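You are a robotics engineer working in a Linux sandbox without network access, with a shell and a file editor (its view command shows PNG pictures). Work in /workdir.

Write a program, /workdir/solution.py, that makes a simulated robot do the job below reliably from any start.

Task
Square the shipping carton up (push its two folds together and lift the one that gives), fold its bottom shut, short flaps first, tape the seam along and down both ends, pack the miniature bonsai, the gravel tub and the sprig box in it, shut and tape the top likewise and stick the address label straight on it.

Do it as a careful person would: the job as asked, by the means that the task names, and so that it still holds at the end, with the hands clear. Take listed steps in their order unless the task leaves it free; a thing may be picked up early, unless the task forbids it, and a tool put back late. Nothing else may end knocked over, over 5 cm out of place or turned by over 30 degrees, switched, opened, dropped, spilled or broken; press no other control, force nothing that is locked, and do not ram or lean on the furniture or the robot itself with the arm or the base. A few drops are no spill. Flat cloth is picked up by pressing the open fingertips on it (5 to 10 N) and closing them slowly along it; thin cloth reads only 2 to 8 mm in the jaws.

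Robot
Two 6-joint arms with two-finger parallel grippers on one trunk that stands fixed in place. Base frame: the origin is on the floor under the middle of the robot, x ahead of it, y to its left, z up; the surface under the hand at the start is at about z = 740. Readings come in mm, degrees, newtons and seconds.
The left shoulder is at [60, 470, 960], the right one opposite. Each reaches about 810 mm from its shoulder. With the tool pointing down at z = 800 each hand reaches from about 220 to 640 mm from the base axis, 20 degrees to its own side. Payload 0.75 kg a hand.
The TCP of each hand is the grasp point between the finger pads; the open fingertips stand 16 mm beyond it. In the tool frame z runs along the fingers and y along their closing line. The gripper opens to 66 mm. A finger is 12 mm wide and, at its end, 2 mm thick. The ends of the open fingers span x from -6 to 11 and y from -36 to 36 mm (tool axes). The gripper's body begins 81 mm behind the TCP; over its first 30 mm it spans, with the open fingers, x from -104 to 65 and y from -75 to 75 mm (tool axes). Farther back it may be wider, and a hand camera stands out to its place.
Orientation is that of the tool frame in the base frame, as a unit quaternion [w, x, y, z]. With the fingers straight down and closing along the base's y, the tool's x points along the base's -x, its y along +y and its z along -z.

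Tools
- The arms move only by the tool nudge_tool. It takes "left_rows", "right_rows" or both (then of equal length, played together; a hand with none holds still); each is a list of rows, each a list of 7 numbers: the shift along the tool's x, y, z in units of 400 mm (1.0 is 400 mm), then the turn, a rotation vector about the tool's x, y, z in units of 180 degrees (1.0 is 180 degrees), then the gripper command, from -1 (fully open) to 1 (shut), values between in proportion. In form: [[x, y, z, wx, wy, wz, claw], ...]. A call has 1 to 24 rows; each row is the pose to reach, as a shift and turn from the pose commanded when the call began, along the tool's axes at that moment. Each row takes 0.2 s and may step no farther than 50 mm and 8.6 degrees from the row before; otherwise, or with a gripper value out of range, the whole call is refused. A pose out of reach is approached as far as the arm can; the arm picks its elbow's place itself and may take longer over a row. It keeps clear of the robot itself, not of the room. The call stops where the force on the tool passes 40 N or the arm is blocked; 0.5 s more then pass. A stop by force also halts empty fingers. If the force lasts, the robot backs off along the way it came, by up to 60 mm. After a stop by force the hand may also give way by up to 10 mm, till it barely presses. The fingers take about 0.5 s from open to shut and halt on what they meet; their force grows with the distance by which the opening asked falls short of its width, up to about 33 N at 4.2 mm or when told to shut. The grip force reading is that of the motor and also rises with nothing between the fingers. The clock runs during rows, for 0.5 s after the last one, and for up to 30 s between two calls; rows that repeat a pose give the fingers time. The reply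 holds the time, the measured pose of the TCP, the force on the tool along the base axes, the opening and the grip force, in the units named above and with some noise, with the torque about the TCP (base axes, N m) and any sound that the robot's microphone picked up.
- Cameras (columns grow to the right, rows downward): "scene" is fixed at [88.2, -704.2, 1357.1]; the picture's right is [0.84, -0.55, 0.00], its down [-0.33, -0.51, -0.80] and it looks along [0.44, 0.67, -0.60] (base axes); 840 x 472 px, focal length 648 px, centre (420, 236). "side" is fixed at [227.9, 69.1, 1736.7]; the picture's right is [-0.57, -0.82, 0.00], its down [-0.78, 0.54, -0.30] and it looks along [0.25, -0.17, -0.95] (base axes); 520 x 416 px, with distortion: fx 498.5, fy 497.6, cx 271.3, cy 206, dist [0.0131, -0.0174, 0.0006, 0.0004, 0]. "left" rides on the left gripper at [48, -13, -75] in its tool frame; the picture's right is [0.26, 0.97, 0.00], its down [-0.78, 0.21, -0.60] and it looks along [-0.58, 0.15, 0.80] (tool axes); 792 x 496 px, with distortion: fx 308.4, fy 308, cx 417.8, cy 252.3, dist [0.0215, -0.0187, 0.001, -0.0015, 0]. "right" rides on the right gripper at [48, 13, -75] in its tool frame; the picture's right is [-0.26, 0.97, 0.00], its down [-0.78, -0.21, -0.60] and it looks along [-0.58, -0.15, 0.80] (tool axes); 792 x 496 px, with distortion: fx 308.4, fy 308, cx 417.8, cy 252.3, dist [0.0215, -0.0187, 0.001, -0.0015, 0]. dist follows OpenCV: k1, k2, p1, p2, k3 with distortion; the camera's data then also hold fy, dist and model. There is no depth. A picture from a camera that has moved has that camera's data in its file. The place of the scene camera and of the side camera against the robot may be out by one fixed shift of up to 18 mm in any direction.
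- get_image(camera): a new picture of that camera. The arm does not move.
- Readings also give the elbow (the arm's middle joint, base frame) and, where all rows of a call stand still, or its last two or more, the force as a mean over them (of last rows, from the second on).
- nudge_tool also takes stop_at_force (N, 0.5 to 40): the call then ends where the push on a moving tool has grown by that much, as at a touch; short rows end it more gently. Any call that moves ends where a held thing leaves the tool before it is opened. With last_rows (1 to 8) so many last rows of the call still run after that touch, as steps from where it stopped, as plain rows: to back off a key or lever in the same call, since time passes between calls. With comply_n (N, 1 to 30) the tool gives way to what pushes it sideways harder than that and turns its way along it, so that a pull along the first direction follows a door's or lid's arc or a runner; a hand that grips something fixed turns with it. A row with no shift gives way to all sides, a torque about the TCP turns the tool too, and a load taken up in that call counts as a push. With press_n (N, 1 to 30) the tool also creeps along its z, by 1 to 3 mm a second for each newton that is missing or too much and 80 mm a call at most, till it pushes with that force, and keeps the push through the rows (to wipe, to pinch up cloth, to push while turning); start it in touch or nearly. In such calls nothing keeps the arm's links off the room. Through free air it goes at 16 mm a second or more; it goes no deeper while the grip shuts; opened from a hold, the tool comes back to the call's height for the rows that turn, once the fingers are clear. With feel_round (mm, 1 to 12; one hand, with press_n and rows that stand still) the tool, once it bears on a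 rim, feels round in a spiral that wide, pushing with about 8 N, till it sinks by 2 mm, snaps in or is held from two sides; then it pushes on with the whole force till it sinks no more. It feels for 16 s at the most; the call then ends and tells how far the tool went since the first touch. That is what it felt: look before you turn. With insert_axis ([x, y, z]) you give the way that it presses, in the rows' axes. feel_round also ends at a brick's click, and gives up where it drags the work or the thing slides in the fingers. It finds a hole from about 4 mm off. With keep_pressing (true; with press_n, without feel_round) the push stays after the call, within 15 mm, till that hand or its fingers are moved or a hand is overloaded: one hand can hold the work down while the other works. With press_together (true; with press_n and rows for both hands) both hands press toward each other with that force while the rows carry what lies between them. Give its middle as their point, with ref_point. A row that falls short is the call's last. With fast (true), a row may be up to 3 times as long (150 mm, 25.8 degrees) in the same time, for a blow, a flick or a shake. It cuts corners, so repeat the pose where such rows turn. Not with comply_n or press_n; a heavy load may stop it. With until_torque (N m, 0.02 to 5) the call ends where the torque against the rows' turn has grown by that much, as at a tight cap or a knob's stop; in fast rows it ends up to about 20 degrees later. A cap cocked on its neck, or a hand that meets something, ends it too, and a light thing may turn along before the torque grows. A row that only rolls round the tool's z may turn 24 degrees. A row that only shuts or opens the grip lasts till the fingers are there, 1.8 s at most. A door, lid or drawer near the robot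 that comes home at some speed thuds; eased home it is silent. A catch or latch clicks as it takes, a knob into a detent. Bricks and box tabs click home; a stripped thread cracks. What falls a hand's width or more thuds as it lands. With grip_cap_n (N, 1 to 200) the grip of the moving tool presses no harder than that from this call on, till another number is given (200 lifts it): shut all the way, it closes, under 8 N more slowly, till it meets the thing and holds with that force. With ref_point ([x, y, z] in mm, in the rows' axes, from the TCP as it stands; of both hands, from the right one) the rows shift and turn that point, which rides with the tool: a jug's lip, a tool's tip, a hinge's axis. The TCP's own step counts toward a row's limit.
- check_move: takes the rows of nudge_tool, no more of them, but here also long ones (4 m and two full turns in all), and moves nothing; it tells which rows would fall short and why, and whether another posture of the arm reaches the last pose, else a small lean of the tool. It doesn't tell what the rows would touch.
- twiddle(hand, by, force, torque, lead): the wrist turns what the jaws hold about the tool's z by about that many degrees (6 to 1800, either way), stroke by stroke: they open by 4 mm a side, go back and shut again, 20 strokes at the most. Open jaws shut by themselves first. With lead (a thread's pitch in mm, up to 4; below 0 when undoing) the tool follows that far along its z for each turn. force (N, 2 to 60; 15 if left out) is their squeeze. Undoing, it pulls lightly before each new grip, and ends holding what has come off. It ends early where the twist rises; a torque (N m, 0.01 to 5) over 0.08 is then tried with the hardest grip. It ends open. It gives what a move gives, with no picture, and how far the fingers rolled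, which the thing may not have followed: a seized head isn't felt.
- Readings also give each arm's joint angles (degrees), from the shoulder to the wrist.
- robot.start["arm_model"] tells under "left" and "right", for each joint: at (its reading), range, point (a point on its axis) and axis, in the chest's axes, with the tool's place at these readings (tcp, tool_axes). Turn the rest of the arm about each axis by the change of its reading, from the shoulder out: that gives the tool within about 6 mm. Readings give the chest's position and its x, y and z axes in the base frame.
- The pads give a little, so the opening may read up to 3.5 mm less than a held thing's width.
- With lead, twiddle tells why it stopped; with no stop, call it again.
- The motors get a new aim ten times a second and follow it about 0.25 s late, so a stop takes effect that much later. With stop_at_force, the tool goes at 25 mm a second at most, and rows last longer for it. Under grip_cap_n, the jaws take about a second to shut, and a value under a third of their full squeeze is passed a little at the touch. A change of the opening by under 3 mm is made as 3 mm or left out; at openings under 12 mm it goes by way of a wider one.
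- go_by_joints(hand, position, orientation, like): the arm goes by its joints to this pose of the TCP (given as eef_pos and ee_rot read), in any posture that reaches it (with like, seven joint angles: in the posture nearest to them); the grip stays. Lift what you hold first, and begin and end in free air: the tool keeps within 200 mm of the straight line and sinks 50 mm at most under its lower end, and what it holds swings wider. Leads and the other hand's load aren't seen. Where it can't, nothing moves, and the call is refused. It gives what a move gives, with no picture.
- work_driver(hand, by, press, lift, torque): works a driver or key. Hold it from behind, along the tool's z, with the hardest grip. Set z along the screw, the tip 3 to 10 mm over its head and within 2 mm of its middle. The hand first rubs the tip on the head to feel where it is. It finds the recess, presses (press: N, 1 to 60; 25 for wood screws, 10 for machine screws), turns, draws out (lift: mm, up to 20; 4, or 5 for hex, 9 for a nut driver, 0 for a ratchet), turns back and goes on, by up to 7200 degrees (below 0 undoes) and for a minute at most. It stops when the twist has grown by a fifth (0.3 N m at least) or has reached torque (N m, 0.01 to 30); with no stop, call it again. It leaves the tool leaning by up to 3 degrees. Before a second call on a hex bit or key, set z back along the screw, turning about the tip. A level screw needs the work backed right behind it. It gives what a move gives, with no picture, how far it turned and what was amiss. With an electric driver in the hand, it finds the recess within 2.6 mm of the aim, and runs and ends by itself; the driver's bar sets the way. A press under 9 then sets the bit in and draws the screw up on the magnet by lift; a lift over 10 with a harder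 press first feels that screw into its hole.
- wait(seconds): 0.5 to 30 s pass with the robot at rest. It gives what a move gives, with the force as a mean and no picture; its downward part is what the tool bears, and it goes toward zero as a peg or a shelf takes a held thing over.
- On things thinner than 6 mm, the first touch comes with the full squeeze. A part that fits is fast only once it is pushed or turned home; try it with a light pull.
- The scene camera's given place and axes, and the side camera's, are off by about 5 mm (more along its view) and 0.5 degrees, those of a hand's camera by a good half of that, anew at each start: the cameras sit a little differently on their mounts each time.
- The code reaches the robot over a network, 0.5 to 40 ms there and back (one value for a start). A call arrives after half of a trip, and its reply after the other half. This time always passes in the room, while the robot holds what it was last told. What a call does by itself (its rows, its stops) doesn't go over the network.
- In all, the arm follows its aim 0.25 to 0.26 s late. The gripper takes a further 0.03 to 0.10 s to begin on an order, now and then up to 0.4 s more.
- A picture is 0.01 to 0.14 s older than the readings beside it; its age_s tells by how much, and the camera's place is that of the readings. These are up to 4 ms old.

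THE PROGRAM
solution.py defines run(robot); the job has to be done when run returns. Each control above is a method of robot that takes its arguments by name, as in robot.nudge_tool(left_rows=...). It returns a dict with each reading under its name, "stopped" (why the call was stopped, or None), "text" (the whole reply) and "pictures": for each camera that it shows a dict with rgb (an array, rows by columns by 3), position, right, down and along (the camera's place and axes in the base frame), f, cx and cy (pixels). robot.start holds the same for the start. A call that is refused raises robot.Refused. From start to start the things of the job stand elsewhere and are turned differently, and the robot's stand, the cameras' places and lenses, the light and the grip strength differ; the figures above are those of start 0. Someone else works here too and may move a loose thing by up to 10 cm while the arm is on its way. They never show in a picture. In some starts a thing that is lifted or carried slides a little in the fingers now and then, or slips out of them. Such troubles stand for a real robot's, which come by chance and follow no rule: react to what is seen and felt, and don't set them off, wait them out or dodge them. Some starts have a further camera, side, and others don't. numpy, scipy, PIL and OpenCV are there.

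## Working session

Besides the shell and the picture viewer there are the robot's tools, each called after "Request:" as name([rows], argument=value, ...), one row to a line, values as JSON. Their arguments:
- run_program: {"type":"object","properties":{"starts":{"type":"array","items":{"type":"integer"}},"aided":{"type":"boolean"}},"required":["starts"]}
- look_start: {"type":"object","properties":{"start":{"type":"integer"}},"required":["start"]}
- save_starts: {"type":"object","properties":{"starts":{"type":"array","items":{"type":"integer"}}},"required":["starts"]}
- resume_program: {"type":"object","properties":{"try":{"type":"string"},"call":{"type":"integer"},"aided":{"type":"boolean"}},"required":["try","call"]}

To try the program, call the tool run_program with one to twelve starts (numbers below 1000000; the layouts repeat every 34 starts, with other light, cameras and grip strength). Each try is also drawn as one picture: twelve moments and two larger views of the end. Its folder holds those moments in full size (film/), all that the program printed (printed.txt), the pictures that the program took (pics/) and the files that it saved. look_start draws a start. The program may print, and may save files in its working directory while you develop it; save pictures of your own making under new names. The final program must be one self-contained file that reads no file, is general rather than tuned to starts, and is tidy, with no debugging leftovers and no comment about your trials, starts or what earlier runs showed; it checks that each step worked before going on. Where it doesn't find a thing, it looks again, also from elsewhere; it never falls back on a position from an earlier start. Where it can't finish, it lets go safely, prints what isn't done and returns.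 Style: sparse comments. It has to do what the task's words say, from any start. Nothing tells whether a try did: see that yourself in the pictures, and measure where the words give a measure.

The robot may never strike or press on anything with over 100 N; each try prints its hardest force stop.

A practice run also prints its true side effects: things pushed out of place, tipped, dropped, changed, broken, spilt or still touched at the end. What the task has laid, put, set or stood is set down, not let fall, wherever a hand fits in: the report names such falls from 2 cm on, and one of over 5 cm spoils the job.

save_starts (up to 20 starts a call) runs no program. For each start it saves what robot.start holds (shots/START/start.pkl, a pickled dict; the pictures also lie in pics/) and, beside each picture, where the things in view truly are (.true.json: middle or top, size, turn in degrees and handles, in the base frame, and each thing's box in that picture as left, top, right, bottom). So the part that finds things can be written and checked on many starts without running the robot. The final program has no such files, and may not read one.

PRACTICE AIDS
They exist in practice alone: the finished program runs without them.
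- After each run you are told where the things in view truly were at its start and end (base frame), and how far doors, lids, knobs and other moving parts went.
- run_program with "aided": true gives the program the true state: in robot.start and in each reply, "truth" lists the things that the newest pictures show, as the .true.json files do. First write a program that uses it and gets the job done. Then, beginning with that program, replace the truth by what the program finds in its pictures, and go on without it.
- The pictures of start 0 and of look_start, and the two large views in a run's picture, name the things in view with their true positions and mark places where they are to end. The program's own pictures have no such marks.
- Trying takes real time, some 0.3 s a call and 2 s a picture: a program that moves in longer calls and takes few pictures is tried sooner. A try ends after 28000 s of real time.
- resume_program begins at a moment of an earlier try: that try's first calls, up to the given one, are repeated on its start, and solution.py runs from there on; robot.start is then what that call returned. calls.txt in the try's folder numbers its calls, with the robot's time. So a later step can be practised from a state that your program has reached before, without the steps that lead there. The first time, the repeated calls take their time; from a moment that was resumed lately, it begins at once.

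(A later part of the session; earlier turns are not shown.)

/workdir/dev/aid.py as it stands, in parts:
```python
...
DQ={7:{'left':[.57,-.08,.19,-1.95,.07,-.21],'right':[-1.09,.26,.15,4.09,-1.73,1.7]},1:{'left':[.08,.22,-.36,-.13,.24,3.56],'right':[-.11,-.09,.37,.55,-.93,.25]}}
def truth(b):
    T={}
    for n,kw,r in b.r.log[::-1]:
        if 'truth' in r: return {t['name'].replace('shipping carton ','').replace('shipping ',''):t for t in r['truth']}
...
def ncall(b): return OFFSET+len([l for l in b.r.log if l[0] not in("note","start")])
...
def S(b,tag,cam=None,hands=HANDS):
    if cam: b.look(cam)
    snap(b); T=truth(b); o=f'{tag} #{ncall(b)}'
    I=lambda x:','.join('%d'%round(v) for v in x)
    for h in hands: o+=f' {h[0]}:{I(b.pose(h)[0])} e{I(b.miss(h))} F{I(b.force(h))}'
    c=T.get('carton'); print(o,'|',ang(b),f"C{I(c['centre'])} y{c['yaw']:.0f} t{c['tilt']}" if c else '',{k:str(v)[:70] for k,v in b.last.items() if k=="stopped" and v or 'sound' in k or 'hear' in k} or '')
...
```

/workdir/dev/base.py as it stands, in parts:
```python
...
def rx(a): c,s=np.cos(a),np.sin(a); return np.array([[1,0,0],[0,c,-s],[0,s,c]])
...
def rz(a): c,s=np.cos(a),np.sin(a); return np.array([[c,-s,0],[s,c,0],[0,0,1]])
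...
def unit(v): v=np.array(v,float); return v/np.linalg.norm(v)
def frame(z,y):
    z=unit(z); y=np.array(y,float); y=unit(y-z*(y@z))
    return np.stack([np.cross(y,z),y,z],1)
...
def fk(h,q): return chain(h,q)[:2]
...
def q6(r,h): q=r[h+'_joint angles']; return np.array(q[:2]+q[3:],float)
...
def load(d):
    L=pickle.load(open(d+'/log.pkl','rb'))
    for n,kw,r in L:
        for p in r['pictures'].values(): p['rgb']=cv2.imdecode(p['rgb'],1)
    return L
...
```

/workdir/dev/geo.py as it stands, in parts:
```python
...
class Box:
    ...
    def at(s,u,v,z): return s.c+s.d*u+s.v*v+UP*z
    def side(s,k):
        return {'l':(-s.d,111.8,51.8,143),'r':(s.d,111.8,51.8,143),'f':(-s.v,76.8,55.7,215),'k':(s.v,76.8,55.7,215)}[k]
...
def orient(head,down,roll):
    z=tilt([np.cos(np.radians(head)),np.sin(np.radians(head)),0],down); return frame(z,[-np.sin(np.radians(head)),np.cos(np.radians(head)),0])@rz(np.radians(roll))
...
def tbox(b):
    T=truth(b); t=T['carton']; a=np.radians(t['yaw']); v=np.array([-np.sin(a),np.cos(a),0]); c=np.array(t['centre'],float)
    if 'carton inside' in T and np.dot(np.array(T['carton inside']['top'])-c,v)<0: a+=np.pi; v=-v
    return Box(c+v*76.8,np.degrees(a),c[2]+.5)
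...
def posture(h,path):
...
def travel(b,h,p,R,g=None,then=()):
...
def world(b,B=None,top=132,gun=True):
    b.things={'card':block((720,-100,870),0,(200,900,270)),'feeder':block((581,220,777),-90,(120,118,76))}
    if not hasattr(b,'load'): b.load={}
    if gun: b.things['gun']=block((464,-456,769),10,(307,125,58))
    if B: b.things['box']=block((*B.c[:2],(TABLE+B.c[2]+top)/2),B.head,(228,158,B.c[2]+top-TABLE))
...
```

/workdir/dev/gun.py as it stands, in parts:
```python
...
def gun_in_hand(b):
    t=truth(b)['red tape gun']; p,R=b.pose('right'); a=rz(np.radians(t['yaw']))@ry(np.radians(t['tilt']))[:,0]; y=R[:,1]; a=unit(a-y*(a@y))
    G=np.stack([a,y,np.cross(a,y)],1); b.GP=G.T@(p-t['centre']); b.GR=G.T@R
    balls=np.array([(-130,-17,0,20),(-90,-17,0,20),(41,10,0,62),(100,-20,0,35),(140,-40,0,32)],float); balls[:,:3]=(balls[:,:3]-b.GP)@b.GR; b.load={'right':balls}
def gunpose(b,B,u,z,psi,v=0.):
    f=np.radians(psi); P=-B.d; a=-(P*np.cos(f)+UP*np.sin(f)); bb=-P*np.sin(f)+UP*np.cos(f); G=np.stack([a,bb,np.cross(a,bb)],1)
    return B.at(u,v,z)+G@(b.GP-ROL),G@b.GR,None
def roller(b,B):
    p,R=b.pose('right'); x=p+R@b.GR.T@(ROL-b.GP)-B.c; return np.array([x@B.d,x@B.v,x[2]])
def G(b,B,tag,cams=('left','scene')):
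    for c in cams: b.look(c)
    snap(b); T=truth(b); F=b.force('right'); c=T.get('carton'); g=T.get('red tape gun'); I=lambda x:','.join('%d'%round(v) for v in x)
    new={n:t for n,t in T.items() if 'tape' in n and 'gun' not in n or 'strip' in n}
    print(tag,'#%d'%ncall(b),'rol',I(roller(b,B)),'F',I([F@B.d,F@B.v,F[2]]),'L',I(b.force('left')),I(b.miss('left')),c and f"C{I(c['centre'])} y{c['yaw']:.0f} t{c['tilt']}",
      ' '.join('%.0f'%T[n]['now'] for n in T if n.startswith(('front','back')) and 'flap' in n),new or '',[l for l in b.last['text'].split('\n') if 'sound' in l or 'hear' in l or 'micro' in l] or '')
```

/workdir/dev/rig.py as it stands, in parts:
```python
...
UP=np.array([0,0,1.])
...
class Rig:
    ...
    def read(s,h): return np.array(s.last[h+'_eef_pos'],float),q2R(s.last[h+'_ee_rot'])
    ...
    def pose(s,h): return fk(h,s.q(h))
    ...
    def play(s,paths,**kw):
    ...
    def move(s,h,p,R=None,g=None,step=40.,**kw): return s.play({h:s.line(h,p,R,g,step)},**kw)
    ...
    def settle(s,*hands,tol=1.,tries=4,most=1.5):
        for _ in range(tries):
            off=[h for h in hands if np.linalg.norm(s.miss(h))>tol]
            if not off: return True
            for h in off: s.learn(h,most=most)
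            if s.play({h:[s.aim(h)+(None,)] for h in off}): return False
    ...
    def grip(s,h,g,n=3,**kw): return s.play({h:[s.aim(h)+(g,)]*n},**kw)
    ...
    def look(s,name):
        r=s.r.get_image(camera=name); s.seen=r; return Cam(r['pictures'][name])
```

View /workdir/tmp/m.png

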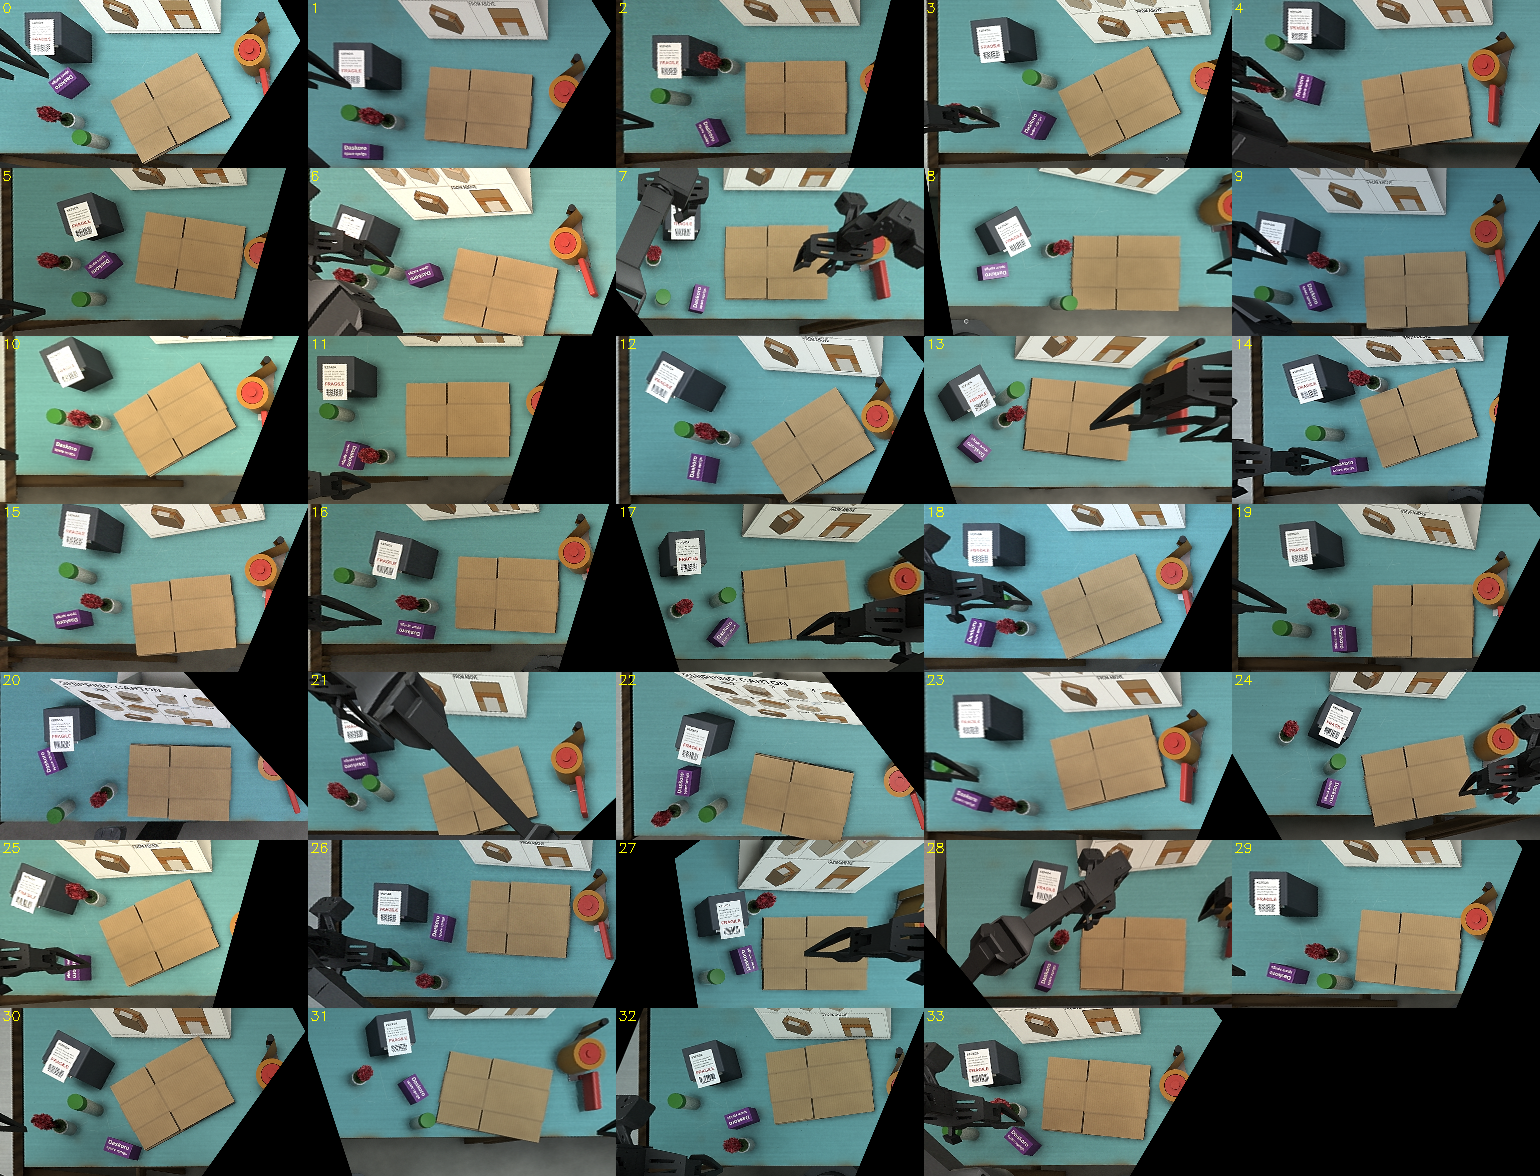

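```bash
cd /workdir
cat > dev/x_cap.py <<'E'
def capture(b,B,a0=36):
    h='left'
    def hold(a,dz=0):
        al=np.radians(a); w=76.8-76.3*np.sin(al); g=np.clip(2*w-14,22,62); R=orient(B.head,np.interp(a,[55,90],[17,23]),0)
        z=55.7+min(76.3,(76.8-g/2)/np.sin(al))*np.cos(al)+1.75
        return B.at(-50,0,z+dz)-R[:,2]*16-R[:,0]*6,R,g
    world(b,B,118); path=[hold(a) for a in range(a0,91,6)]; print(posture(h,path))
    travel(b,h,*hold(a0,35),path); b.move(h,*hold(a0,4)); b.settle(h); S(b,'over','left',[h])
    for a1,a2,F in((a0,50,4),(50,68,9),(68,90,13)):
        b.push[h]=-UP*F; b.play({h:[hold(a) for a in np.linspace(a1,a2,7)[1:]]}); S(b,f'a{a2}','scene',[h])
def pick_gun(b,c,yaw):
    h='right'; G0=rz(np.radians(yaw)); p=np.array(c)+G0@[-42,-17,2]; o=[]
    for be in range(50,86,7):
        for ro in(-12,-6,0,6,12):
            R=G0@rx(np.radians(ro))@frame([np.cos(np.radians(be)),0,-np.sin(np.radians(be))],[0,-1,0])
            m,q=posture(h,[(p+UP*z,R) for z in(0,60,160)]); o.append((min(m,10)-abs(ro)*.3-(be-50)*.1,be,ro,R))
    _,be,ro,R=max(o,key=lambda x:x[0]); print(be,ro); b.home=(p,R)
    travel(b,h,p+UP*80,R,50,[(p,R),(p+UP*160,R)]); b.move(h,p+UP*35); b.settle(h); b.move(h,p,step=12); b.settle(h); b.grip(h,0,5); S(b,'grip','right',[h])
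    b.push[h]=UP*3; b.move(h,p+UP*80,step=15); b.move(h,p+UP*160,step=15); S(b,'gun','scene',[h]); b.look('right'); print(truth(b).get('red tape gun'),b.last['right_opening'])
def main(b):
    b.look('scene'); B=tbox(b); capture(b,B); b.look('side'); world(b,B,60); pick_gun(b,(464,-456,769),10); gun_in_hand(b); print(b.GP,b.GR*100); S(b,'end')
E
./mk dev/gun.py+dev/x_cap.py 057 253; cut -c1-100 tmp/out.txt
```

```text
dry ok, calls 39
(np.float64(11.980229494785643), array([  72.1,   28.2,   88.8, -110.4,   23.6,  119.2]))
over #267 l:325,-118,1010 e-2,-4,5 F1,-5,-2 | kb38.9 fb37.5 ft0.2 lb88.3 lt-0.1 lw87.6 rb88.3 rw87.6
a50 #269 l:325,-112,970 e-3,1,-18 F1,-5,-2 | kb38.9 fb37.5 ft0.2 lb88.3 lt-0.1 lw87.6 rb88.3 rw87.6 
a68 #271 l:325,-111,934 e-3,3,-33 F1,-5,-2 | kb38.9 fb37.5 ft0.2 lb88.3 lt-0.1 lw87.6 rb88.3 rw87.6 
a90 #273 l:322,-107,893 e-6,7,-48 F1,-5,-2 | kb38.9 fb37.5 ft0.2 lb88.3 lt-0.1 lw87.6 rb88.3 rw87.6 
50 6
grip #288 r:426,-481,770 e1,-1,-1 F0,1,0 | kb38.9 fb37.5 ft0.2 lb88.3 lt-0.1 lw87.6 rb88.3 rw87.6 C3
gun #291 r:435,-482,944 e9,-2,13 F0,1,0 | kb38.9 fb37.5 ft0.2 lb88.3 lt-0.1 lw87.6 rb88.3 rw87.6 C31
{'name': 'red tape gun', 'centre': [464.0, -456.0, 769.0], 'size': [307.0, 125.0, 58.0], 'yaw': 10.0
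[ -33.1    3.  -176.3] [[ 74.3   0.   66.9]
 [ -0.  100.    0. ]
 [-66.9   0.   74.3]]
end #292 l:322,-107,893 e-6,7,-48 F1,-5,-2 r:435,-482,944 e9,-2,13 F0,1,0 | kb38.9 fb37.5 ft0.2 lb88
```

Request:
resume_program(try="057_start7", call=253, aided=true)

```text
start 7: the program ran to its end; ended at 368 s after 31 calls; force stops 1, the hardest at 40 N; side effects: post gun is still touched; post carton back bottom is still touched; post carton front bottom is still touched; picture: runs/058_start7/film.png
truly, at the start (base frame, mm): shipping carton middle [450.0, -55.0, 742.0], turned -90.0 degrees; miniature bonsai middle [456.0, 315.0, 783.0], turned -162.0 degrees; shipping carton inside top [400.0, -55.0, 818.0], turned -90.0 degrees; gravel tub middle [312.0, 283.0, 771.0], turned 174.0 degrees; sprig box middle [315.0, 152.0, 757.0], turned -12.0 degrees; address label middle [555.0, 220.0, 815.0], turned -90.0 degrees; shipping carton front bottom flap middle [356.0, -55.0, 742.0], turned to 0.0 degrees (shut 90.0, open 0.0); shipping carton left bottom flap middle [360.0, -20.0, 748.0], turned to 0.0 degrees (shut 90.0, open 0.0); shipping carton back bottom flap middle [356.0, -205.0, 751.0], turned to 0.0 degrees (shut 90.0, open 0.0); shipping carton left wall middle [450.0, -20.0, 748.0], turned to 2.0 degrees (shut 90.0, open 0.0); shipping carton back wall middle [450.0, -205.0, 751.0], turned to 178.0 degrees (shut 90.0, open 0.0); label feeder middle [581.0, 220.0, 777.0], turned -90.0 degrees; shipping carton left top flap middle [540.0, -20.0, 748.0], turned to 0.0 degrees (shut 90.0, open 0.0); shipping carton front top flap middle [544.0, -55.0, 742.0], turned to 0.0 degrees (shut 90.0, open 0.0); shipping carton back top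 flap middle [544.0, -205.0, 751.0], turned to 0.0 degrees (shut 90.0, open 0.0); red tape gun middle [464.0, -456.0, 769.0], turned 10.0 degrees
truly, at the end (base frame, mm): shipping carton middle [310.0, -215.0, 871.0], turned -49.0 degrees; miniature bonsai middle [456.0, 315.0, 783.0], turned -162.0 degrees; shipping carton inside top [368.0, -165.0, 921.0], turned -49.0 degrees; gravel tub middle [312.0, 283.0, 771.0], turned 174.0 degrees; sprig box middle [266.0, 163.0, 757.0], turned -20.0 degrees; address label middle [555.0, 220.0, 815.0], turned -90.0 degrees; shipping carton left bottom flap middle [321.0, -112.0, 924.0], turned to 88.6 degrees (shut 90.0, open 0.0); red tape gun middle [465.0, -459.0, 920.0], turned 11.0 degrees; shipping carton front bottom flap middle [331.0, -197.0, 953.0], turned to 46.8 degrees (shut 90.0, open 0.0); shipping carton back bottom flap middle [410.0, -138.0, 954.0], turned to 45.1 degrees (shut 90.0, open 0.0); shipping carton left wall middle [298.0, -82.0, 871.0], turned to 87.4 degrees (shut 90.0, open 0.0); shipping carton right bottom flap middle [419.0, -222.0, 924.0], turned to 88.6 degrees (shut 90.0, open 0.0); shipping carton back wall middle [431.0, -120.0, 871.0], turned to 92.6 degrees (shut 90.0, open 0.0); shipping carton right wall middle [443.0, -252.0, 871.0], turned to 87.4 degrees (shut 90.0, open 0.0); shipping carton left top flap middle [298.0, -82.0, 782.0], turned to -0.1 degrees (shut 90.0, open 0.0); shipping carton front top flap middle [311.0, -214.0, 778.0], turned to 1.9 degrees (shut 90.0, open 0.0)
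truly, parts that move: shipping carton front bottom flap turns from 90 (shut) to 0 (open) degrees: 0 at the start, -1.3 to 66.3 on the way, 46.8 at the end; shipping carton left bottom flap turns from 90 (shut) to 0 (open) degrees: 0 at the start, 0 to 94 on the way, 88.6 at the end; shipping carton back bottom flap turns from 90 (shut) to 0 (open) degrees: 0 at the start, -1.4 to 68.7 on the way, 45.1 at the end; shipping carton left wall turns from 90 (shut) to 0 (open) degrees: 2 at the start, 2 to 89.1 on the way, 87.4 at the end; shipping carton back wall turns from 90 (shut) to 0 (open) degrees: 178 at the start, 90.9 to 178 on the way, 92.6 at the end; shipping carton left top flap turns from 90 (shut) to 0 (open) degrees: 0 at the start, -0.1 to 0 on the way, -0.1 at the end; shipping carton front top flap turns from 90 (shut) to 0 (open) degrees: 0 at the start, 0 to 3.6 on the way, 1.9 at the end; shipping carton back top flap turns from 90 (shut) to 0 (open) degrees: 0 at the start, -1.6 to 1.5 on the way, -0.4 at the end
```

```bash
cd /workdir && ./last; ./mo scene,right,left 4 380 - 1:
```

```text
/workdir/runs/058_start7
(np.float64(11.980229494785643), array([  72.1,   28.2,   88.8, -110.4,   23.6,  119.2]))
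over #267 l:327,-114,1004 e0,0,-1 F0,-2,-2 | kb38.9 kt0.8 fb37.5 ft0.2 lb88.3 lt-0.1 lw87.6 rb88.3 rw87.6 C311,-212,871 y-49 t90 
a50 #269 l:327,-114,992 e0,0,4 F0,0,10 | kb45.7 kt0.8 fb46.0 ft1.0 lb88.5 lt-0.1 lw87.6 rb88.5 rw87.6 C310,-213,871 y-49 t90 
a68 #271 l:326,-115,988 e-1,-1,22 F-6,9,22 | kb50.5 kt-0.1 fb50.3 ft2.1 lb88.7 lt-0.1 lw87.6 rb88.7 rw87.6 C309,-214,871 y-49 t90 
  ! stopped in row 6 (left hand): the force on the tool passed its limit at 40 N (the readings are from after the stop); the commanded pose is now the measured one
a90 #273 l:325,-118,990 e0,0,0 F0,-3,1 | kb47.6 kt-1.2 fb48.2 ft3.1 lb88.7 lt-0.1 lw87.4 rb88.7 rw87.4 C309,-216,871 y-49 t90 {'stopped': 'stopped in row 6 (left hand): the force on the tool passed its limit a'}
50 6
grip #280 r:426,-480,771 e1,0,0 F-1,-1,2 | kb45.1 fb46.8 lb88.6 lt-0.1 lw87.4 rb88.6 rt0.1 rw87.4 C310,-215,872 y-49 t90 
gun #283 r:426,-480,928 e1,0,-3 F0,1,-7 | kb45.1 fb46.8 ft1.9 lb88.6 lt-0.1 lw87.4 rb88.6 rw87.4 C310,-215,871 y-49 t90 
{'name': 'red tape gun', 'centre': [465.0, -459.0, 920.0], 'size': [307.0, 125.0, 58.0], 'yaw': 11.0, 'tilt': 12, 'foot_top_z': [857.0, 984.0], 'handles': [[378.0, -493.0, 936.0]]} 21.8
[-42.9  12.5  -0.3] [[ 61.8   0.   78.6]
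 [ -0.  100.    0. ]
 [-78.6   0.   61.8]]
end #284 l:325,-119,992 e0,0,0 F1,-2,3 r:426,-480,928 e1,0,-3 F0,1,-7 | kb45.1 fb46.8 ft1.9 lb88.6 lt-0.1 lw87.4 rb88.6 rw87.4 C310,-215,871 y-49 t90 
/workdir/runs/058_start7 8 (474, 1520, 3)
```

View /workdir/tmp/m.png

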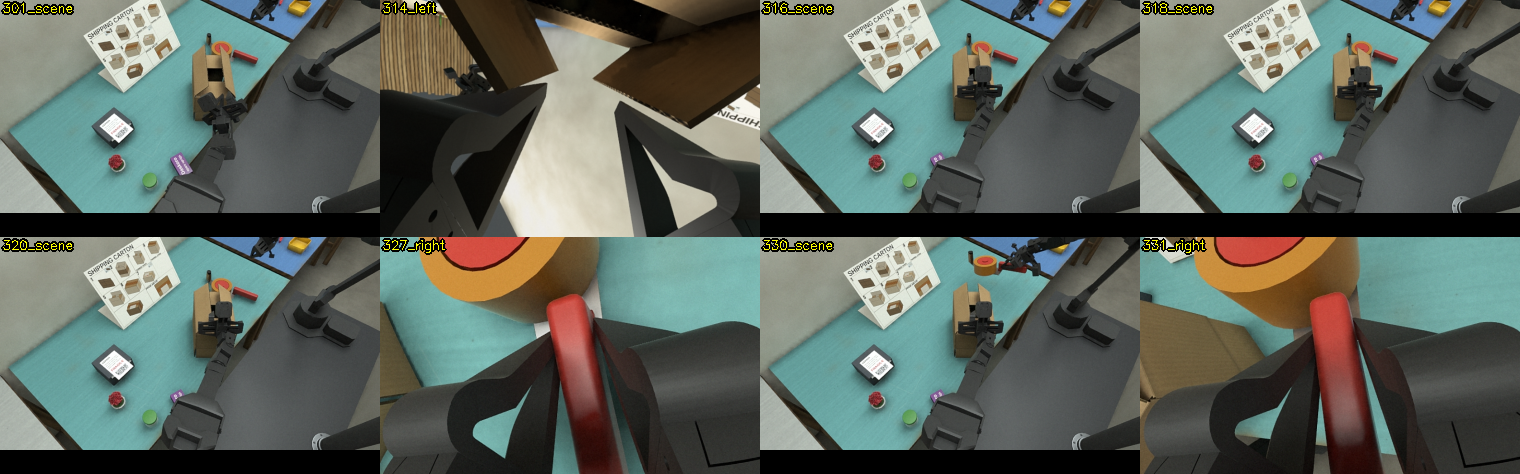

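```bash
cd /workdir
python3 - <<'E'
s=open('dev/x_cap.py').read()
s=s.replace("w=76.8-76.3*np.sin(al); g=np.clip(2*w-14,22,62);","g=np.clip(2*(76.8-70*np.sin(al)+1.75*np.cos(al)),14,66);")
open('dev/x_cap.py','w').write(s)
s=open('dev/gun.py').read()
s=s.replace("y=R[:,1]; a=unit","y=-R[:,1]; a=unit")
open('dev/gun.py','w').write(s)
E
cat > dev/x_tape.py <<'E'
_main=main
def main(b):
    _main(b); h='right'; B=tbox(b); world(b,B,60,False); top=57.2
    keys=[(150,-5,148),(125,55,148),(113,69,130),(0,69,92),(-113,69,58),(-125,38,42),(-125,-12,42),(-125,-12,56)]; path=[gunpose(b,B,*k) for k in keys]; print(posture(h,path))
    travel(b,h,*path[0],path); b.push[h]=UP*5; b.move(h,*path[0]); b.settle(h,most=3); G(b,B,'near',['scene']); print(truth(b).get('red tape gun')); gun_in_hand(b); print(b.GP,b.GR*100)
    b.move(h,*gunpose(b,B,124,-3,148),step=6); G(b,B,'touch',['scene']); b.push[h]=UP*5-B.d*5
    for z in(0,18,36,54): b.move(h,*gunpose(b,B,124,z,148),step=4); G(b,B,f'z{z}',['scene'])
    for a,psi in((30,142),(60,134),(90,126)):
        n=B.d*np.cos(np.radians(a))+UP*np.sin(np.radians(a)); b.push[h]=UP*5-n*5
        b.move(h,*gunpose(b,B,113+11*n@B.d,top+11*n[2],psi),step=3); G(b,B,f'c{a}',['scene'])
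    for u,psi in((80,116),(40,104),(-10,90)): b.move(h,*gunpose(b,B,u,top+11,psi),step=6); G(b,B,f'u{u}',['scene'])
    b.look('side')
E
./mk dev/gun.py+dev/x_cap.py+dev/x_tape.py 057 253
```

```text
25.0, 58.0], 'yaw': 10.0, 'tilt': 0, 'foot_top_z': [740.0, 798.0], 'handles': [[375.0, -489.0, 769.0]]}
[   3.5 -113.7 -124.7] [[ -93.6    0.    35.2]
 [   0.  -100.    -0. ]
 [  35.2    0.    93.6]]
Traceback (most recent call last):
  File "/workdir/solution.py", line 183, in move
    def move(s,h,p,R=None,g=None,step=40.,**kw): return s.play({h:s.line(h,p,R,g,step)},**kw)
  File "/workdir/solution.py", line 142, in play
    v=v+[v[-1]]*(n-len(v)); at=s.q(h); nom[h]=[]; Q=s.joints(h,v); s.goal[h]=v[-1][:2]
  File "/workdir/solution.py", line 136, in joints
    if q is None or margin(q-s.dq[h])<0 or abs(q[4])<8: raise ValueError(f'{h} hand cannot reach {np.round(p)} {q}')
ValueError: right hand cannot reach [ 514. -401.  953.] [ -5.3  52.9  43.7  42.9 125.2 -35.7]
```

```bash
cd /workdir && python3 - <<'E'
s=open('dev/gun.py').read()
s=s.replace("b.GR=G.T@R\n","b.GR=G.T@R\n    if np.linalg.norm(b.GP-[-42,-15,0])>25: print('nominal grip'); b.GP=np.array([-42,-15,0.]); b.GR=frame([.786,0,-.618],[0,-1,0])\n")
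open('dev/gun.py','w').write(s)
E
./mk dev/gun.py+dev/x_cap.py+dev/x_tape.py 057 253; grep float64 tmp/out.txt
```

```text
dry ok, calls 70
(np.float64(11.980229494785643), array([  72.1,   28.4,   88.9, -110.9,   23.7,  119.7]))
(np.float64(25.5075522287444), array([-13. ,  44.5,  67.7,  63.1,  90.3, -45.8]))
```

Request:
resume_program(try="057_start7", call=253, aided=true)

```text
start 7: the program ran to its end; ended at 403 s after 62 calls; force stops 0; side effects: post carton back bottom is still touched; post carton front bottom is still touched; post gun is still touched; picture: runs/059_start7/film.png
truly, at the start (base frame, mm): shipping carton middle [450.0, -55.0, 742.0], turned -90.0 degrees; miniature bonsai middle [456.0, 315.0, 783.0], turned -162.0 degrees; shipping carton inside top [400.0, -55.0, 818.0], turned -90.0 degrees; gravel tub middle [312.0, 283.0, 771.0], turned 174.0 degrees; sprig box middle [315.0, 152.0, 757.0], turned -12.0 degrees; address label middle [555.0, 220.0, 815.0], turned -90.0 degrees; shipping carton front bottom flap middle [356.0, -55.0, 742.0], turned to 0.0 degrees (shut 90.0, open 0.0); shipping carton left bottom flap middle [360.0, -20.0, 748.0], turned to 0.0 degrees (shut 90.0, open 0.0); shipping carton back bottom flap middle [356.0, -205.0, 751.0], turned to 0.0 degrees (shut 90.0, open 0.0); shipping carton left wall middle [450.0, -20.0, 748.0], turned to 2.0 degrees (shut 90.0, open 0.0); shipping carton back wall middle [450.0, -205.0, 751.0], turned to 178.0 degrees (shut 90.0, open 0.0); label feeder middle [581.0, 220.0, 777.0], turned -90.0 degrees; shipping carton left top flap middle [540.0, -20.0, 748.0], turned to 0.0 degrees (shut 90.0, open 0.0); shipping carton front top flap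 middle [544.0, -55.0, 742.0], turned to 0.0 degrees (shut 90.0, open 0.0); shipping carton back top flap middle [544.0, -205.0, 751.0], turned to 0.0 degrees (shut 90.0, open 0.0); red tape gun middle [464.0, -456.0, 769.0], turned 10.0 degrees
truly, at the end (base frame, mm): shipping carton middle [311.0, -212.0, 871.0], turned -49.0 degrees; miniature bonsai middle [456.0, 315.0, 783.0], turned -162.0 degrees; shipping carton inside top [369.0, -162.0, 921.0], turned -49.0 degrees; gravel tub middle [312.0, 283.0, 771.0], turned 174.0 degrees; sprig box middle [266.0, 163.0, 757.0], turned -20.0 degrees; address label middle [555.0, 220.0, 815.0], turned -90.0 degrees; shipping carton left bottom flap middle [322.0, -109.0, 923.0], turned to 90.1 degrees (shut 90.0, open 0.0); shipping carton front bottom flap middle [340.0, -187.0, 927.0], turned to 90.3 degrees (shut 90.0, open 0.0); shipping carton back bottom flap middle [403.0, -141.0, 927.0], turned to 90.3 degrees (shut 90.0, open 0.0); red tape gun middle [394.0, -194.0, 1082.0], turned -147.0 degrees; shipping carton left wall middle [298.0, -79.0, 871.0], turned to 87.5 degrees (shut 90.0, open 0.0); shipping carton back wall middle [431.0, -116.0, 871.0], turned to 92.5 degrees (shut 90.0, open 0.0); shipping carton right bottom flap middle [420.0, -219.0, 923.0], turned to 90.3 degrees (shut 90.0, open 0.0); shipping carton left top flap middle [298.0, -79.0, 782.0], turned to -0.1 degrees (shut 90.0, open 0.0); shipping carton right wall middle [444.0, -249.0, 871.0], turned to 87.5 degrees (shut 90.0, open 0.0); shipping carton back top flap middle [431.0, -117.0, 778.0], turned to 0.5 degrees (shut 90.0, open 0.0)
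truly, parts that move: shipping carton front bottom flap turns from 90 (shut) to 0 (open) degrees: 0 at the start, 0 to 90.3 on the way, 90.3 at the end; shipping carton left bottom flap turns from 90 (shut) to 0 (open) degrees: 0 at the start, 0 to 90.1 on the way, 90.1 at the end; shipping carton back bottom flap turns from 90 (shut) to 0 (open) degrees: 0 at the start, 0 to 90.3 on the way, 90.3 at the end; shipping carton left wall turns from 90 (shut) to 0 (open) degrees: 2 at the start, 2 to 87.6 on the way, 87.5 at the end; shipping carton back wall turns from 90 (shut) to 0 (open) degrees: 178 at the start, 92.4 to 178 on the way, 92.5 at the end; shipping carton left top flap turns from 90 (shut) to 0 (open) degrees: 0 at the start, -0.1 to 0 on the way, -0.1 at the end; shipping carton front top flap turns from 90 (shut) to 0 (open) degrees: 0 at the start, 0 to 0.6 on the way, 0.6 at the end; shipping carton back top flap turns from 90 (shut) to 0 (open) degrees: 0 at the start, 0 to 0.8 on the way, 0.5 at the end
```

```bash
cd /workdir && ./last; ./mo side 2 520 - -
```

```text
/workdir/runs/059_start7
(np.float64(11.980229494785643), array([  72.1,   28.4,   88.9, -110.9,   23.7,  119.7]))
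over #265 l:328,-114,1004 e1,0,1 F1,-1,0 | kb38.9 kt0.8 fb37.5 ft0.2 lb88.3 lt-0.1 lw87.6 rb88.3 rw87.6 C311,-212,871 y-49 t90 
a50 #267 l:328,-113,980 e1,1,-4 F-1,1,7 | kb55.1 kt0.8 fb55.5 ft0.3 lb88.8 lt-0.1 lw87.6 rb88.8 rw87.6 C311,-212,871 y-49 t90 
a68 #269 l:327,-111,946 e-1,3,-20 F-2,5,8 | kb88.0 kt0.5 fb88.4 ft0.6 lb89.7 lt-0.1 lw87.4 rb89.6 rw87.4 C311,-212,871 y-49 t90 
a90 #271 l:329,-114,944 e1,1,3 F-2,5,23 | kb90.3 kt0.5 fb90.3 ft0.6 lb90.0 lt-0.1 lw87.4 rb90.2 rw87.4 C311,-212,871 y-49 t90 
50 6
grip #283 r:426,-479,771 e0,1,0 F-2,0,-1 | kb90.3 fb90.3 ft0.6 lb90.0 lt-0.1 lw87.4 rb90.2 rw87.4 C311,-212,871 y-49 t90 
gun #286 r:426,-479,929 e0,1,-2 F0,0,-8 | kb90.3 fb90.3 ft0.6 lb90.0 lt-0.1 lw87.4 rb90.2 rw87.4 C311,-212,871 y-49 t90 
{'name': 'red tape gun', 'centre': [466.0, -459.0, 928.0], 'size': [307.0, 125.0, 58.0], 'yaw': 10.0, 'tilt': 7, 'foot_top_z': [884.0, 972.0], 'handles': [[377.0, -492.0, 932.0]]} 21.8
[-43.2 -13.   -2.9] [[  68.3    0.    73. ]
 [  -0.  -100.     0. ]
 [  73.    -0.   -68.3]]
end #287 l:330,-115,943 e2,0,3 F-2,4,23 r:426,-479,929 e0,1,-2 F0,0,-8 | kb90.3 kt0.5 fb90.3 lb90.0 lt-0.1 lw87.4 rb90.2 rw87.4 C311,-212,871 y-49 t90 
(np.float64(27.278116851346823), array([-13.4,  42.7,  72.6,  66.7,  86. , -48.9]))
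near #292 rol 150,-1,-6 F -2,0,-6 L -2,3,23 2,0,3 C311,-212,871 y-49 t90 90 90 0  
{'name': 'red tape gun', 'centre': [560.0, -388.0, 895.0], 'size': [307.0, 125.0, 58.0], 'yaw': 134.0, 'tilt': 88, 'foot_top_z': [759.0, 1031.0], 'handles': [[608.0, -438.0, 960.0]]}
[-47.9 -15.7  -6.8] [[  67.8    0.    73.5]
 [   0.  -100.     0. ]
 [  73.5   -0.   -67.8]]
touch #294 rol 127,0,0 F 8,4,-6 L -1,4,22 2,0,3 C311,-212,871 y-49 t90 90 90 0  
z0 #296 rol 127,-1,2 F 9,2,-6 L -1,4,23 2,0,3 C311,-212,871 y-49 t90 90 90 0  ['heard: rip']
z18 #298 rol 126,-2,19 F 5,0,-7 L -1,4,23 2,0,3 C311,-212,871 y-49 t90 90 90 0  ['heard: rip']
z36 #300 rol 126,-2,37 F 6,0,-7 L -2,4,24 2,0,3 C311,-212,871 y-49 t90 90 90 0  
z54 #302 rol 125,-1,54 F 6,0,-7 L -2,3,24 2,0,3 C311,-212,871 y-49 t90 90 90 0  ['heard: rip']
c30 #304 rol 120,-3,66 F 9,4,-3 L -1,3,22 2,0,3 C311,-212,871 y-49 t90 90 90 0  ['heard: rip']
c60 #306 rol 119,-3,65 F 8,4,-3 L -1,3,23 2,-1,3 C311,-212,871 y-49 t90 90 90 0  
c90 #308 rol 118,-3,64 F 5,3,-3 L -2,3,23 2,-1,3 C311,-212,871 y-49 t90 90 90 0  
u80 #310 rol 79,-2,67 F 4,5,-2 L -1,1,22 3,-1,3 C311,-212,871 y-49 t90 90 90 0  
u40 #312 rol 37,-3,66 F 3,4,-2 L -1,2,23 3,-1,3 C311,-212,871 y-49 t90 90 90 0  
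u-10 #314 rol -14,-4,64 F 1,0,-6 L -2,2,23 3,-1,3 C311,-212,871 y-49 t90 90 90 0  ['heard: snap']
/workdir/runs/059_start7 2 (416, 1040, 3)
```

```bash
cd /workdir && ./mo side,scene 4 390 - -8: ; python3 - <<'E'
import cv2
a=cv2.imread('/workdir/tmp/m.png'); import glob
f=sorted(glob.glob('/workdir/runs/059*/pics/*side.png'))[-1]; im=cv2.imread(f)[60:280,0:260]; im=cv2.resize(im,None,fx=3,fy=3,interpolation=cv2.INTER_CUBIC)
f=sorted(glob.glob('/workdir/runs/059*/pics/*scene.png'))[-1]; i2=cv2.imread(f)[0:220,330:590]; i2=cv2.resize(i2,None,fx=3,fy=3,interpolation=cv2.INTER_CUBIC)
import numpy as np; cv2.imwrite('/workdir/tmp/m.png',np.hstack([im,i2]))
E
```

```text
/workdir/runs/059_start7 8 (624, 1560, 3)
```

View /workdir/tmp/m.png

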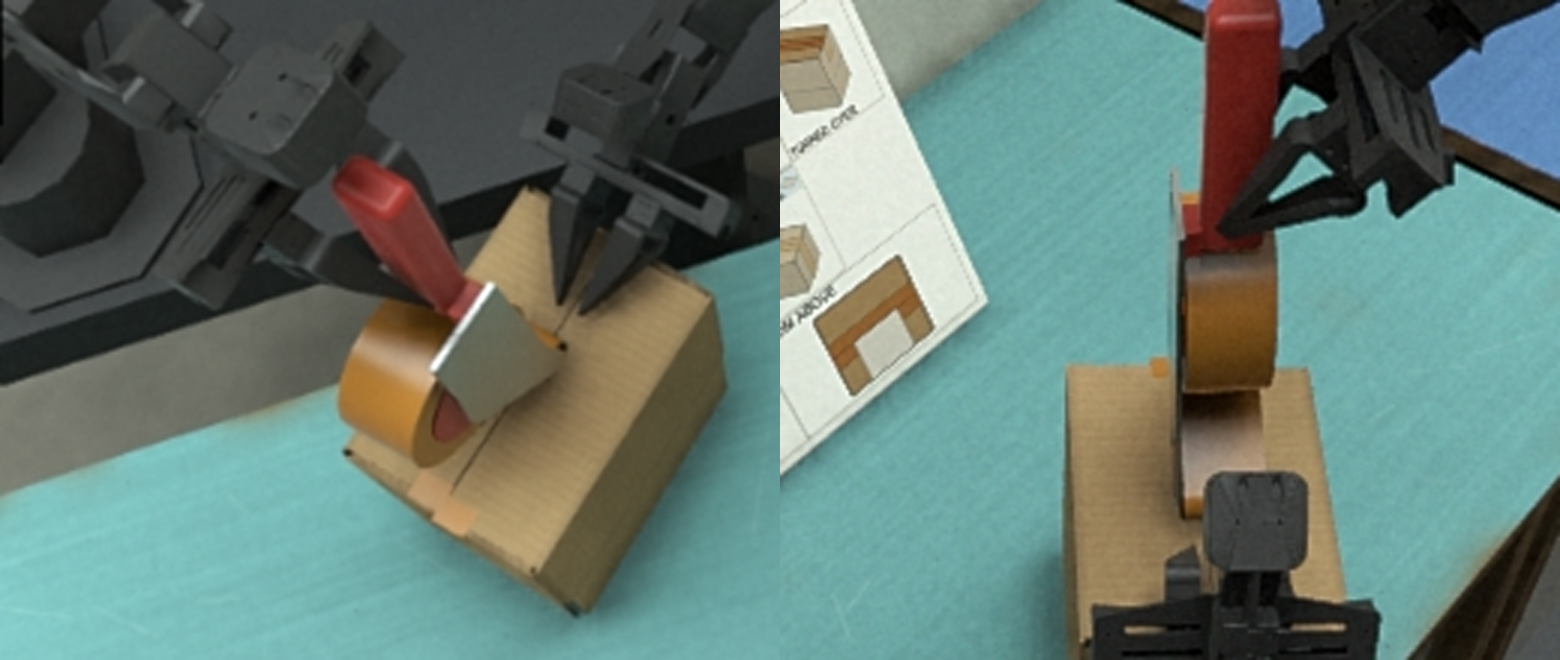

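```bash
cd /workdir && cat > tmp/gt.py <<'E'
import sys,glob
for f in('base','rig','aid','geo','gun'): exec(open(f'/workdir/dev/{f}.py').read())
L=load(glob.glob(f'/workdir/runs/{sys.argv[1]}*')[0]); dq=np.array(DQ[7]['right'])
for i,(n,kw,r) in enumerate(L):
    if n!='get_image' or kw['camera']!='scene': continue
    T={t['name']:t for t in r['truth']}; g=T.get('red tape gun')
    if not g or g['tilt']==0: continue
    t=T['shipping carton']; a=np.radians(t['yaw']); B=Box(np.array(t['centre'])+76.8*np.array([-np.sin(a),np.cos(a),0]),t['yaw'],t['centre'][2]+.5); M=np.stack([B.d,B.v,UP])
    p,R=fk('right',q6(r,'right')+dq); y=-R[:,1]; c=np.array(g['centre']); hd=np.array(g['handles'][0])
    a=unit(c-hd-17*y); yy=unit(y-a*(a@y)); G=np.stack([a,yy,np.cross(a,yy)],1)
    print(i,'rol',M@(c+G@ROL-B.c),'a',M@a*100,'GP',G.T@(p-c),'beta %.0f'%np.degrees(np.arccos(a@R[:,2])),'a.y %.1f'%np.degrees(a@y),'y',M@y*100,'o',r['right_opening'],g['yaw'],g['tilt'])
E
python3 tmp/gt.py 059
```

```text
Traceback (most recent call last):
  File "/workdir/tmp/gt.py", line 9, in <module>
    p,R=fk('right',q6(r,'right')+dq); y=-R[:,1]; c=np.array(g['centre']); hd=np.array(g['handles'][0])
                   ~~^^^^^^^^^^^
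  File "<string>", line 40, in q6
KeyError: 'right_joint angles'
```

```bash
cd /workdir && sed -i "s/^for i,(n,kw,r) in enumerate(L):/for i,(n,kw,r) in enumerate(L):\n    if 'right_joint angles' in r: rd=r/; s/q6(r,'right')/q6(rd,'right')/; s/r\['right_opening'\]/rd['right_opening']/" tmp/gt.py && python3 tmp/gt.py 059; python3 - <<'E'
exec(open('/workdir/dev/base.py').read())
L=load('/workdir/runs/059_start7'); n,kw,r=L[-1]; print(r.keys(),r['text']); print(L[-3][2]['text'])
E
```

```text
33 rol [404.4 -24.4  42.3] a [51.3 85.6 -6.2] GP [-43.2 -13.1  -0.4] beta 46 a.y -0.3 y [-85.2  51.2  10.5] o 21.8 10.0 7
39 rol [148.2  -9.5 -12.6] a [-83.9  -3.6 -54.3] GP [-48.4 -14.9  -5. ] beta 45 a.y 0.5 y [ 53.5  -0.1 -84.5] o 21.8 134.0 88
41 rol [127.3  -7.7  -0. ] a [-84.1  -4.5 -53.9] GP [-48.4 -15.   -5. ] beta 46 a.y 0.2 y [ 53.7   0.5 -84.3] o 21.8 134.0 89
43 rol [127.7  -6.7  -1. ] a [-83.4  -3.8 -55. ] GP [-48.3 -14.1  -4.7] beta 45 a.y 1.1 y [ 53.4   0.8 -84.6] o 21.8 134.0 89
45 rol [127.2  -8.1  17.4] a [-83.1  -4.7 -55.4] GP [-47.8 -14.5  -5.4] beta 45 a.y 0.9 y [ 54.    2.  -84.1] o 21.8 134.0 89
47 rol [127.9  -7.7  32.9] a [-82.2  -4.6 -56.8] GP [-48.3 -14.4  -5. ] beta 45 a.y 1.7 y [ 54.3   1.7 -83.9] o 21.8 134.0 89
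49 rol [127.7  -7.4  47.9] a [-81.5  -3.8 -57.9] GP [-48.3 -13.9  -5.7] beta 45 a.y 2.4 y [ 54.4   1.9 -83.9] o 21.9 134.0 89
51 rol [124.2  -9.2  58.7] a [-76.2  -5.5 -64.5] GP [-47.9 -14.3  -5.3] beta 45 a.y 2.7 y [ 60.9   0.8 -79.3] o 21.9 135.0 88
53 rol [122.8  -9.8  61.7] a [-67.7  -5.3 -73.4] GP [-47.2 -14.7  -5.5] beta 45 a.y 1.6 y [ 71.6  -0.1 -69.8] o 21.8 135.0 88
55 rol [123.6 -11.3  59.7] a [-56.2  -5.  -82.6] GP [-47.5 -15.6  -6.3] beta 45 a.y 2.3 y [ 80.4  -0.8 -59.4] o 21.8 136.0 87
57 rol [82.6 -8.2 66.9] a [-43.5  -4.9 -89.9] GP [-46.7 -16.   -6. ] beta 45 a.y 1.0 y [ 89.2  -0.1 -45.1] o 21.8 138.0 87
59 rol [42.9 -8.2 66.3] a [-23.3  -4.9 -97.1] GP [-45.2 -16.8  -6. ] beta 45 a.y 1.4 y [ 96.6  -0.5 -25.7] o 21.8 143.0 87
61 rol [ -9.6 -10.1  66.9] a [ -0.4  -5.5 -99.8] GP [-45.9 -17.7  -6.1] beta 45 a.y 0.5 y [100.   -0.4  -1.1] o 21.8 -147.0 87
dict_keys(['stopped', 'text', 'taken', 'truth', 'pictures']) taken
t: 403.1
left_eef_pos: [336.8, -111.8, 941.9]
left_ee_rot: [0.505, 0.33, 0.764, -0.228]
left_force: [-1.6, 2.5, 22.7]
left_torque: [-0.28, -0.07, 0.01]
left_opening: 14.7
left_grasp_force: 0.0
left_joint angles: [71.1, 33.6, 0.0, 88.1, -107.5, 22.5, 119.2]
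left_elbow: [130.0, 266.2, 1177.0]
right_eef_pos: [387.1, -180.5, 1126.5]
right_ee_rot: [0.334, -0.356, 0.868, 0.092]
right_force: [0.2, -0.6, -6.3]
right_torque: [0.11, 0.0, 0.05]
right_opening: 21.8
right_grasp_force: 26.7
right_joint angles: [43.1, -9.8, 0.0, 97.3, -4.5, 52.2, -0.1]
right_elbow: [66.0, -464.9, 1266.0]
right joints allow a turn about the tool's z of: [170.0, -170.0]
chest position: [-0.2, -0.0, 960.0]
chest axes: [[1.0, 0.0, 0.0003], [0.0, 1.0, -0.0001], [-0.0003, 0.0001, 1.0]]
heard: snap
```

```bash
cd /workdir
python3 - <<'E'
s=open('dev/gun.py').read()
a=s.index("a=rz(np.radians(t['yaw']))"); e=s.index("    G=np.stack([a,y")
s=s[:a]+"y=-R[:,1]; a=unit(np.array(t['centre'])-t['handles'][0]-17*y); y=unit(y-a*(a@y))\n"+s[e:]
s=s.replace("    print(tag,'#%d'%ncall(b),'rol',I(roller(b,B)),","""    tr=''
    if g:
        y=-b.pose('right')[1][:,1]; a=unit(np.array(g['centre'])-g['handles'][0]-17*y); x=g['centre']+a*144-50*unit(y-a*(a@y))-B.c; tr='('+I([x@B.d,x@B.v,x[2]])+')'
    print(tag,'#%d'%ncall(b),'rol',I(roller(b,B)),tr,""").replace("cams=('left','scene')","cams=('scene',)")
open('dev/gun.py','w').write(s)
E
cat > dev/x_tape.py <<'E'
def roll(b,B,keys,tag,n=2):
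    h='right'; keys=np.array([b.key]+keys,float); b.key=keys[-1]
    L=np.r_[0,np.cumsum(np.maximum(np.linalg.norm(np.diff(keys[:,:2],axis=0),axis=1)/5,abs(np.diff(keys[:,2]))/2)+1e-6)]; t=np.linspace(0,L[-1],int(L[-1])+2)[1:]
    for k in np.stack([np.interp(t,L,x) for x in keys.T],1)[None]: b.play({h:[gunpose(b,B,*x) for x in k]})
    G(b,B,tag)
def main(b):
    h='right'; b.look('scene'); gun_in_hand(b); B=tbox(b); B.c+=B.d*3; top=57.2
    b.push['left']=-UP*8; RL=orient(B.head,45,0); b.move('left',B.at(-58,0,top+2)-RL[:,2]*16-RL[:,0]*6,RL,30); G(b,B,'L45')
    b.move(h,*gunpose(b,B,140,-3,148)); b.settle(h,most=3); b.key=(140,-3,148); G(b,B,'near')
    roll(b,B,[(112,-3,148)],'touch'); roll(b,B,[(112,25,148)],'wall'); roll(b,B,[(112,50,148)],'wall')
    roll(b,B,[(111,top+9,146),(104,top+8,138)],'corner'); roll(b,B,[(98,top+1,130)],'c2'); b.look('left')
    roll(b,B,[(70,top+1,118)],'top'); roll(b,B,[(30,top+1,104)],'top'); b.look('left'); roll(b,B,[(-15,top+1,90)],'top'); G(b,B,'half',['side','left','scene'])
E
./mk dev/gun.py+dev/x_tape.py 059 292
```

```text
dry ok, calls 30
```

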